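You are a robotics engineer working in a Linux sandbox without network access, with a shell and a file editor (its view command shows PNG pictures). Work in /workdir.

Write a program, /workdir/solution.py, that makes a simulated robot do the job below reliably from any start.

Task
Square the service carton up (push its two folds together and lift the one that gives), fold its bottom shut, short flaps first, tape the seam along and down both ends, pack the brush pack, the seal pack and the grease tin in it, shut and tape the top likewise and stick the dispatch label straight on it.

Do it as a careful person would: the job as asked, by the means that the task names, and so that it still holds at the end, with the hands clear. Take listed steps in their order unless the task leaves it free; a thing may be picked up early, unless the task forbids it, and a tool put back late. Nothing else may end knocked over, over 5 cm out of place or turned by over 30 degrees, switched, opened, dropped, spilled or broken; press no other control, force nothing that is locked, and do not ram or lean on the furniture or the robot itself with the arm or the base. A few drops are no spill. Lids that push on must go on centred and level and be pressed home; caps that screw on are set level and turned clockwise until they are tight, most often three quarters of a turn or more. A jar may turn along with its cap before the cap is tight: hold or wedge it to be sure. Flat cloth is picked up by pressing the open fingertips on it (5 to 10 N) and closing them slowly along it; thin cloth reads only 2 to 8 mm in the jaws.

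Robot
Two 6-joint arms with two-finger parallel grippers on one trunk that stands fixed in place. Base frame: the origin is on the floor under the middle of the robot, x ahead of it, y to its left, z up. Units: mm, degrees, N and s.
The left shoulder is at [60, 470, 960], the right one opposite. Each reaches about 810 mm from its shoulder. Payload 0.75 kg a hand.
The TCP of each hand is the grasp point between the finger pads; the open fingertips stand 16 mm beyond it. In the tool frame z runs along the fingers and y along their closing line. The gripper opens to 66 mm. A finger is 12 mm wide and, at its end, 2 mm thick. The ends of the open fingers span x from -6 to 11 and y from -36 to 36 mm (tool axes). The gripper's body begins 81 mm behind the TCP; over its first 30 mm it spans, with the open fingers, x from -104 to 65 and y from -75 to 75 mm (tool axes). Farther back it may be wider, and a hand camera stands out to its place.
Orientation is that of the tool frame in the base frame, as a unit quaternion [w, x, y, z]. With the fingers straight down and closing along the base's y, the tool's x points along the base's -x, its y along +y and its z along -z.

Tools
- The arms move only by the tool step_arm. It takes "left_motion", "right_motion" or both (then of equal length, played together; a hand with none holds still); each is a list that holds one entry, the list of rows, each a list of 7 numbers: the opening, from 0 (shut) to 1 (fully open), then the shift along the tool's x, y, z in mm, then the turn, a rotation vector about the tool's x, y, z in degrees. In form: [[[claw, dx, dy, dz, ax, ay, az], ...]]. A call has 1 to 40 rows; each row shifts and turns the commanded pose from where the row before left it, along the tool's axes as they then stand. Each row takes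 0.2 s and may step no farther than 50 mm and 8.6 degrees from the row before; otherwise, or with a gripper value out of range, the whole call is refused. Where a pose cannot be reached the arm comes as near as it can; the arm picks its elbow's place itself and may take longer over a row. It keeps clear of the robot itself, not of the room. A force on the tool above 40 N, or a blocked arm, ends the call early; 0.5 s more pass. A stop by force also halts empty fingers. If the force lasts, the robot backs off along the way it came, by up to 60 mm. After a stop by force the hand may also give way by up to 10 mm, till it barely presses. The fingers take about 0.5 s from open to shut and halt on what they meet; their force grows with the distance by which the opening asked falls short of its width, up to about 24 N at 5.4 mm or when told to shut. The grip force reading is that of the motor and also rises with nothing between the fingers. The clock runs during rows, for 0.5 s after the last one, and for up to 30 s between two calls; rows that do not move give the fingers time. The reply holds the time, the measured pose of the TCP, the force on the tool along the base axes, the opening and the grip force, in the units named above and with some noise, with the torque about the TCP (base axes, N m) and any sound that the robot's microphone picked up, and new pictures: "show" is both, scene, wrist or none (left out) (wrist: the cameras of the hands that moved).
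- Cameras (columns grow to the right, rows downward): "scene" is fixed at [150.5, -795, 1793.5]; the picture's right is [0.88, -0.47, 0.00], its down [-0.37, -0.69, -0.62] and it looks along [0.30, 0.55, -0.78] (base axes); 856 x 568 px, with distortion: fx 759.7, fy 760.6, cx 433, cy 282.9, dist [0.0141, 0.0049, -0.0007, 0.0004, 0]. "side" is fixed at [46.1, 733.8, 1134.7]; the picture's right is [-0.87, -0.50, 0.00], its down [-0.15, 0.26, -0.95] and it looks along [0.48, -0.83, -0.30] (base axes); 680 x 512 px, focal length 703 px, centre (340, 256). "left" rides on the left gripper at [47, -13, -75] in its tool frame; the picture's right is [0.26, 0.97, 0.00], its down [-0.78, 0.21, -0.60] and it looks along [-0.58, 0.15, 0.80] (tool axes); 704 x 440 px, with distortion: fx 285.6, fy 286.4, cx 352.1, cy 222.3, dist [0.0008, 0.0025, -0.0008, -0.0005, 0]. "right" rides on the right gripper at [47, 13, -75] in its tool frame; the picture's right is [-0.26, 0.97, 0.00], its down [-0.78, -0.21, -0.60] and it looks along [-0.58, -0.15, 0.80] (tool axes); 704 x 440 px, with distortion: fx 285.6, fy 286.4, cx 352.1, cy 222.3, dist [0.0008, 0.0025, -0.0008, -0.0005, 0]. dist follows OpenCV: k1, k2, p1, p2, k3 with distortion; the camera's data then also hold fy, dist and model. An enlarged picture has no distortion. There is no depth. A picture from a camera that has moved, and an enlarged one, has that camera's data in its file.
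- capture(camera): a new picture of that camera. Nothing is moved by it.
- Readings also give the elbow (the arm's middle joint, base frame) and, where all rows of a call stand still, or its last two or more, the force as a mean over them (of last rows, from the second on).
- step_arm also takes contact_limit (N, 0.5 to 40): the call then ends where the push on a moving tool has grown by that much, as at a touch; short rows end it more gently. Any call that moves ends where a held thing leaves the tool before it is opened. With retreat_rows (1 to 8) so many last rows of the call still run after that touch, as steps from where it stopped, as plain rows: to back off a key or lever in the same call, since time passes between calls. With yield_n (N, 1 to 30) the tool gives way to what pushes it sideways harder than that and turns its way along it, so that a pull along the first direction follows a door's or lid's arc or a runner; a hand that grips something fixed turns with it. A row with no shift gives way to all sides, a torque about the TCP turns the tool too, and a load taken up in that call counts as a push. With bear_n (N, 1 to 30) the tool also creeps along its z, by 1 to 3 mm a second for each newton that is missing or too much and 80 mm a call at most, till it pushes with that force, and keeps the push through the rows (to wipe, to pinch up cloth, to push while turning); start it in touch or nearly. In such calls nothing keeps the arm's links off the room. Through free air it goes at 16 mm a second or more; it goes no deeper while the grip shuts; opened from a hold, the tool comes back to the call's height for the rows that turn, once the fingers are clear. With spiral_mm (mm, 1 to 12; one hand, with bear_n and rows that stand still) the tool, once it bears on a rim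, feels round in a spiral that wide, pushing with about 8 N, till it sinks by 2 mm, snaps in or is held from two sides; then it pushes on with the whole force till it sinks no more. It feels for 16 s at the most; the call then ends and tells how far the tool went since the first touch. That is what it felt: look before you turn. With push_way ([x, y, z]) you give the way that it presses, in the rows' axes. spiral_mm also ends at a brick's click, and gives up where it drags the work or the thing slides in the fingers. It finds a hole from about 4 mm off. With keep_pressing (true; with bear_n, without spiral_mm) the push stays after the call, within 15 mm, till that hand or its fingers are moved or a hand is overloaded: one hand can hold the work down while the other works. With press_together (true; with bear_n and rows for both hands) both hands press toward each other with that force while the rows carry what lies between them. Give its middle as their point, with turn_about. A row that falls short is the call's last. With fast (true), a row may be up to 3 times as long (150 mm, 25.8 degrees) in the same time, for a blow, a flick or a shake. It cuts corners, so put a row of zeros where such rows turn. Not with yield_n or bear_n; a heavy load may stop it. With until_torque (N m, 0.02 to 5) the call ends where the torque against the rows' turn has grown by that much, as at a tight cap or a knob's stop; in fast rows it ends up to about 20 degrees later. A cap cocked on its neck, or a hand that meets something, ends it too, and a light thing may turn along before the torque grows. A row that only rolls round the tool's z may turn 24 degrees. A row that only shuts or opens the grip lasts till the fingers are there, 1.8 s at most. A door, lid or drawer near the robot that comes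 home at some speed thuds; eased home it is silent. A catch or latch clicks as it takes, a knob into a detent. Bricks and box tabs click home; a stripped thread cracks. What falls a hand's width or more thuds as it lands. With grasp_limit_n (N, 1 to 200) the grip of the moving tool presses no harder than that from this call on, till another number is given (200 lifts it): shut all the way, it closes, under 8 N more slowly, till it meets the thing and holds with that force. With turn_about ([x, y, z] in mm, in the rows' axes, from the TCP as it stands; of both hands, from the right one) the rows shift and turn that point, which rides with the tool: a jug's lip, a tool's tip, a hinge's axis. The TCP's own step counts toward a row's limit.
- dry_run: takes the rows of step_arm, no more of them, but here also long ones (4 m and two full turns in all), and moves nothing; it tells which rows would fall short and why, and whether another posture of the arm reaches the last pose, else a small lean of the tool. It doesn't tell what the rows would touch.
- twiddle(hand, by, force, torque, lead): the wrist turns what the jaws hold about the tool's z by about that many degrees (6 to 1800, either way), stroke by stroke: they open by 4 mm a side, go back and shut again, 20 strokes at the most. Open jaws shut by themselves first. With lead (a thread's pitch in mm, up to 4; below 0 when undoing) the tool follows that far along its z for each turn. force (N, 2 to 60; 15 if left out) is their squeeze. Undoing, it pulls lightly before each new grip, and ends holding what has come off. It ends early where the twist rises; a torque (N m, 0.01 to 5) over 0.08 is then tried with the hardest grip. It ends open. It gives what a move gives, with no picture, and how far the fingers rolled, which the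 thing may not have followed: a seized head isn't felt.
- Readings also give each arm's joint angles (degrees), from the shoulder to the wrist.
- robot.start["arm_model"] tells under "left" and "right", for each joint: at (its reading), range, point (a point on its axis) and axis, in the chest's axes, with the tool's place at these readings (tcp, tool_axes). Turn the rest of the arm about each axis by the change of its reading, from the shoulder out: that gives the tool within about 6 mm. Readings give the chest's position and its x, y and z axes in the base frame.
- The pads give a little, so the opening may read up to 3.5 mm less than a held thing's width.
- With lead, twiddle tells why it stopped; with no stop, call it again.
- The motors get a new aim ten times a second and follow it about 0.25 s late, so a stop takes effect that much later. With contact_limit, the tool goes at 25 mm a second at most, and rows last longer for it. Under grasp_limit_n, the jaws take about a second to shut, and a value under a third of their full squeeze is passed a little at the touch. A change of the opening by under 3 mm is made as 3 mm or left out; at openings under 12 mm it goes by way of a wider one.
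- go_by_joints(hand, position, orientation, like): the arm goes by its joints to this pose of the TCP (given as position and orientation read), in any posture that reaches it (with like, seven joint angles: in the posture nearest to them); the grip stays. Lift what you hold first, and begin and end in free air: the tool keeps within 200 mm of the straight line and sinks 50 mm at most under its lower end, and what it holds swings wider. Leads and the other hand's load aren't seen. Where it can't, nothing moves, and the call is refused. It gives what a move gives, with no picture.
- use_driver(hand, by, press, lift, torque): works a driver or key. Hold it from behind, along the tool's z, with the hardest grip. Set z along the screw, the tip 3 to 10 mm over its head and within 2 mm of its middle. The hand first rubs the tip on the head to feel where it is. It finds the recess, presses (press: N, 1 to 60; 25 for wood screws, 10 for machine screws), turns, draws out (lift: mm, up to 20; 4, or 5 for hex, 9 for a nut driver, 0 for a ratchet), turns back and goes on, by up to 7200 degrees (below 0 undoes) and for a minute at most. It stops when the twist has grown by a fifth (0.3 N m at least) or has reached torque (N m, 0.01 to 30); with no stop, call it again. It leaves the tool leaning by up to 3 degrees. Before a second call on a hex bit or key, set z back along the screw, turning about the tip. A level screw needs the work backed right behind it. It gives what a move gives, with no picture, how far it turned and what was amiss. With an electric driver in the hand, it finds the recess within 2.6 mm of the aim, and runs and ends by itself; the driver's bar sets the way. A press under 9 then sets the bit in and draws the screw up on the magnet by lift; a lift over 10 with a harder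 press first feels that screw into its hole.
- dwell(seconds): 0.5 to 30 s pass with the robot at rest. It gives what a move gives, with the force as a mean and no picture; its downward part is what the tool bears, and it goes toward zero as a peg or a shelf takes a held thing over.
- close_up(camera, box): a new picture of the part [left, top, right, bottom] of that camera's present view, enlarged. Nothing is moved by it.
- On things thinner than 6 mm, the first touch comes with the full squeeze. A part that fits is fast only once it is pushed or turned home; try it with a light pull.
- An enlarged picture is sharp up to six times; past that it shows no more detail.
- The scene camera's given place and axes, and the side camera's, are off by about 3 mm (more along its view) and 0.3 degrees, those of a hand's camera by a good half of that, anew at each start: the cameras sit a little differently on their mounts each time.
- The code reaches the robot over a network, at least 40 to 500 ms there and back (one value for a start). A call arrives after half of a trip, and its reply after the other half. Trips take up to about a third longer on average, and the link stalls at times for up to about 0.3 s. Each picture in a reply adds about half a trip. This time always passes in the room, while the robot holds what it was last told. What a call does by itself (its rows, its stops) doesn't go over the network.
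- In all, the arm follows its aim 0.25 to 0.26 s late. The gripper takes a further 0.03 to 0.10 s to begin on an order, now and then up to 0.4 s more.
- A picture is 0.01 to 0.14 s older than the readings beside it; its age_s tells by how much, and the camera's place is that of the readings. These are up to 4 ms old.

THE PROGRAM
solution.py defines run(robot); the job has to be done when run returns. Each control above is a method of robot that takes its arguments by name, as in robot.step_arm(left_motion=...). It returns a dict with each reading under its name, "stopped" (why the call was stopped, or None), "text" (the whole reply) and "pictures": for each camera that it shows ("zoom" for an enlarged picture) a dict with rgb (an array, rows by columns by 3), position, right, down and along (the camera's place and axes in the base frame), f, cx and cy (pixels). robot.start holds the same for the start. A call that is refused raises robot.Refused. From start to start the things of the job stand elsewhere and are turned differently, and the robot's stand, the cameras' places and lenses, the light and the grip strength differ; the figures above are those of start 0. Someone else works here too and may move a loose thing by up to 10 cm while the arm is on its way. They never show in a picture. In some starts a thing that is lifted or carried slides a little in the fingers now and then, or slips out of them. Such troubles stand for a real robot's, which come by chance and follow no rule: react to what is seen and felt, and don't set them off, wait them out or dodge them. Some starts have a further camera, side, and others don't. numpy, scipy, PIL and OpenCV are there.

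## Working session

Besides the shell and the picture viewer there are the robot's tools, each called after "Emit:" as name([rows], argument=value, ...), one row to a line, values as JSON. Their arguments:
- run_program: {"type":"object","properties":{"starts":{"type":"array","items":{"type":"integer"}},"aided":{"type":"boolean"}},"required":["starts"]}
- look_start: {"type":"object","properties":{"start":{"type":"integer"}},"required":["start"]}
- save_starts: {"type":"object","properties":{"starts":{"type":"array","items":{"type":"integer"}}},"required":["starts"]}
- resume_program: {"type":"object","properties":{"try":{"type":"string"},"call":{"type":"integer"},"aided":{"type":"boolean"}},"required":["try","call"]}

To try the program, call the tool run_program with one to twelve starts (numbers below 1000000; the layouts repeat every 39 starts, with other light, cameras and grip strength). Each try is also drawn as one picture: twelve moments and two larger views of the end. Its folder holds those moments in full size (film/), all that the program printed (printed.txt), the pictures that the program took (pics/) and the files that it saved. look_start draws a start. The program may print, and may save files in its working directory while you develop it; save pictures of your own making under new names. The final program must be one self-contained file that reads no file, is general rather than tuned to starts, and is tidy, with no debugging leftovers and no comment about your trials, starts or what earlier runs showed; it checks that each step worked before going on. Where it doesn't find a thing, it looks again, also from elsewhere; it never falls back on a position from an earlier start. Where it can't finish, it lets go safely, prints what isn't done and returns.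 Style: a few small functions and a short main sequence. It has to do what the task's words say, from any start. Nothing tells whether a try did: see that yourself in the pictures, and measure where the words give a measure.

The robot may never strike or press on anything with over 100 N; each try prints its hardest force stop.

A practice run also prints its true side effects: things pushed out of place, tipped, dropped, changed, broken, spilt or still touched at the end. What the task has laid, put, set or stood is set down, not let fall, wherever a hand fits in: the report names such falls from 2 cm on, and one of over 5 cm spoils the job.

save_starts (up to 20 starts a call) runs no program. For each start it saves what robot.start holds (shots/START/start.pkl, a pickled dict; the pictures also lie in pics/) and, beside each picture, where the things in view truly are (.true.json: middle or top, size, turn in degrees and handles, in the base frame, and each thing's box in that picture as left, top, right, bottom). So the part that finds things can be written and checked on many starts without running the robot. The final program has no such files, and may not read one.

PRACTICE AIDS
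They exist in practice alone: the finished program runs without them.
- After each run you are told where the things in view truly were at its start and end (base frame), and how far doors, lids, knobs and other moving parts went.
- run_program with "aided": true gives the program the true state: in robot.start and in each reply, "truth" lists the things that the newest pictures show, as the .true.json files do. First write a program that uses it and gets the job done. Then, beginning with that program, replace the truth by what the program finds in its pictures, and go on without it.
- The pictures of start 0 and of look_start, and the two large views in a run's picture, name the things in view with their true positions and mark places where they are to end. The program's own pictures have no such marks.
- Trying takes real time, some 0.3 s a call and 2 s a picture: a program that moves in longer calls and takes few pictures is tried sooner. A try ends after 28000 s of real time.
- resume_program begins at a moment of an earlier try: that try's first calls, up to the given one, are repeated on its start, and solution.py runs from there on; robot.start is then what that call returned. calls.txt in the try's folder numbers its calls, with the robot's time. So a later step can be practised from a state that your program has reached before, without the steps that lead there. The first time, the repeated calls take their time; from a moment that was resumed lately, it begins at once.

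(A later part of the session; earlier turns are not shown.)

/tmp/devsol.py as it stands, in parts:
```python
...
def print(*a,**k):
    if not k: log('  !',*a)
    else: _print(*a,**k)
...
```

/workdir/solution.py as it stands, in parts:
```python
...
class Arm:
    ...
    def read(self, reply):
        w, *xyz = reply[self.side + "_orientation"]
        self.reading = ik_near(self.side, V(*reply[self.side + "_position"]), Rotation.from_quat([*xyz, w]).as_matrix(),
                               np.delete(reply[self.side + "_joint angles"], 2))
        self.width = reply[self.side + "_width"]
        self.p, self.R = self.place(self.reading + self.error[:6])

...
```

View /tmp/m.png

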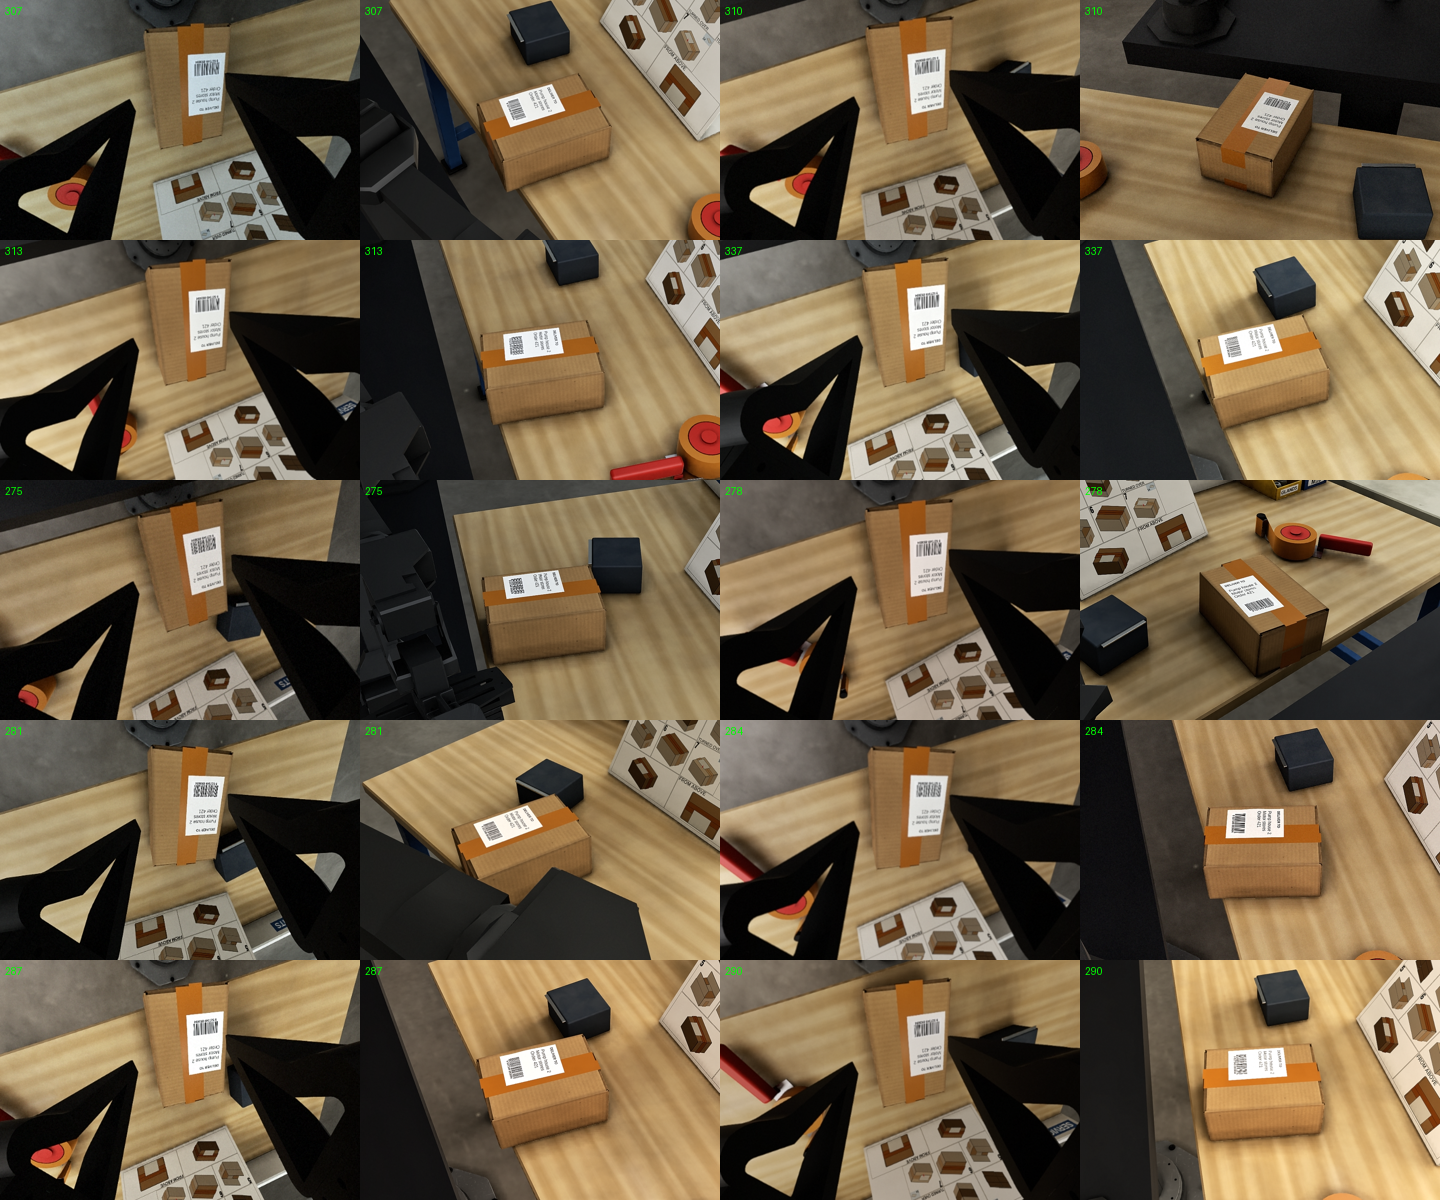

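View /tmp/n.png

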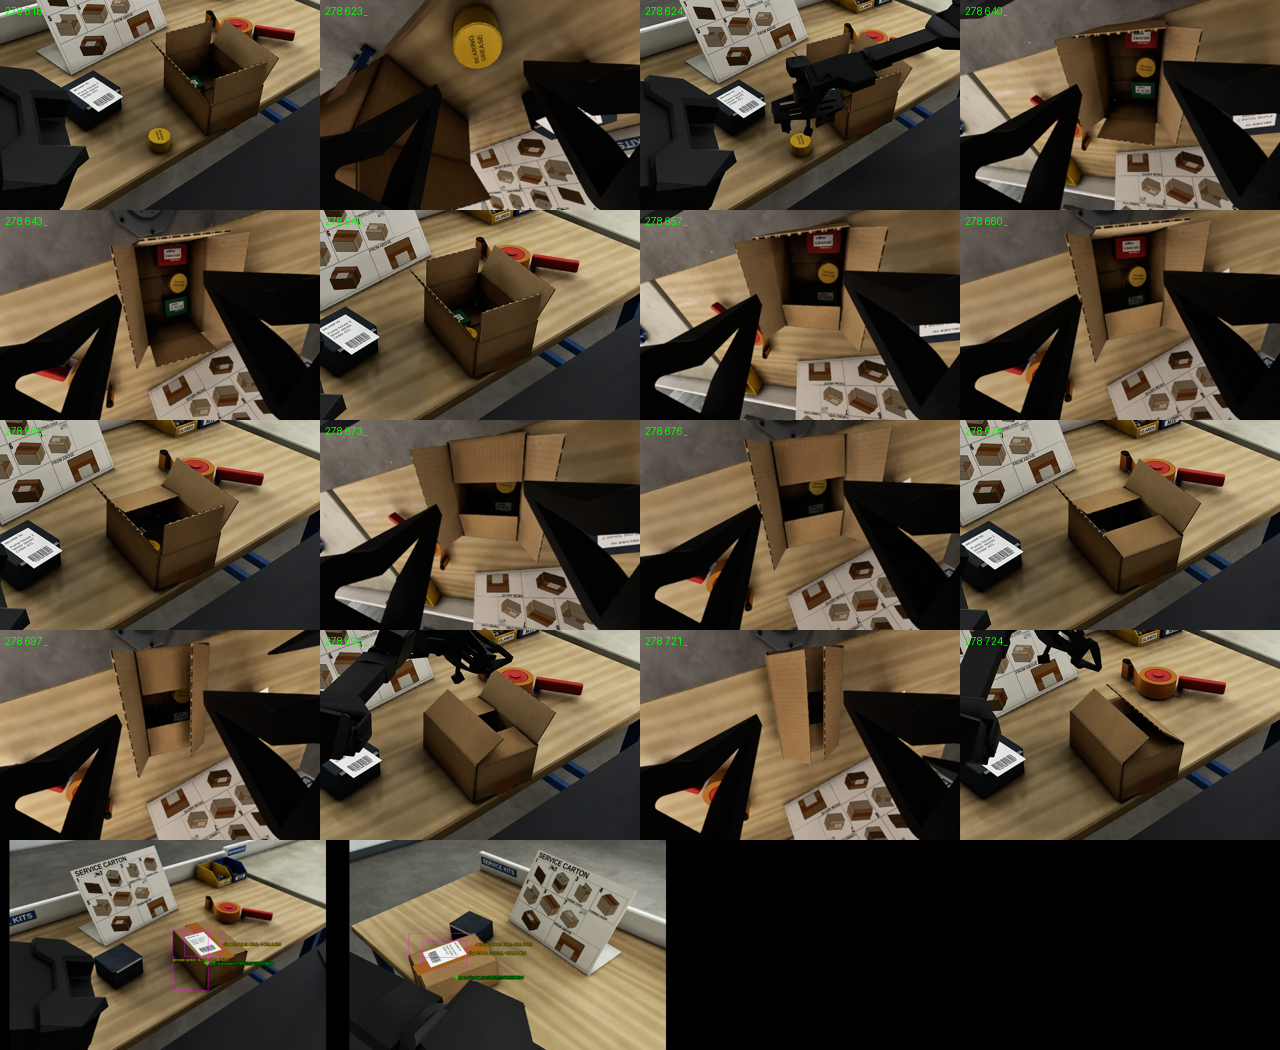

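```bash
cd /workdir && cmp solution.py runs/119_start290/solution.py && echo "solution.py is the tried file" && grep -cEi "open\(|pickle|truth|imread|imwrite" solution.py
```

```text
solution.py is the tried file
0
```

```bash
cd /workdir && cmp solution.py bak/final_119.py && echo "identical to the tried version" && python3 -c "import ast;ast.parse(open('solution.py').read());print('parses')" && wc -l solution.py && grep -nE "\bopen\(|pickle|imwrite|imread|np\.load|np\.save|\"truth\"|'truth'" solution.py; echo "grep done"
```

```text
identical to the tried version
parses
1975 solution.py
grep done
```

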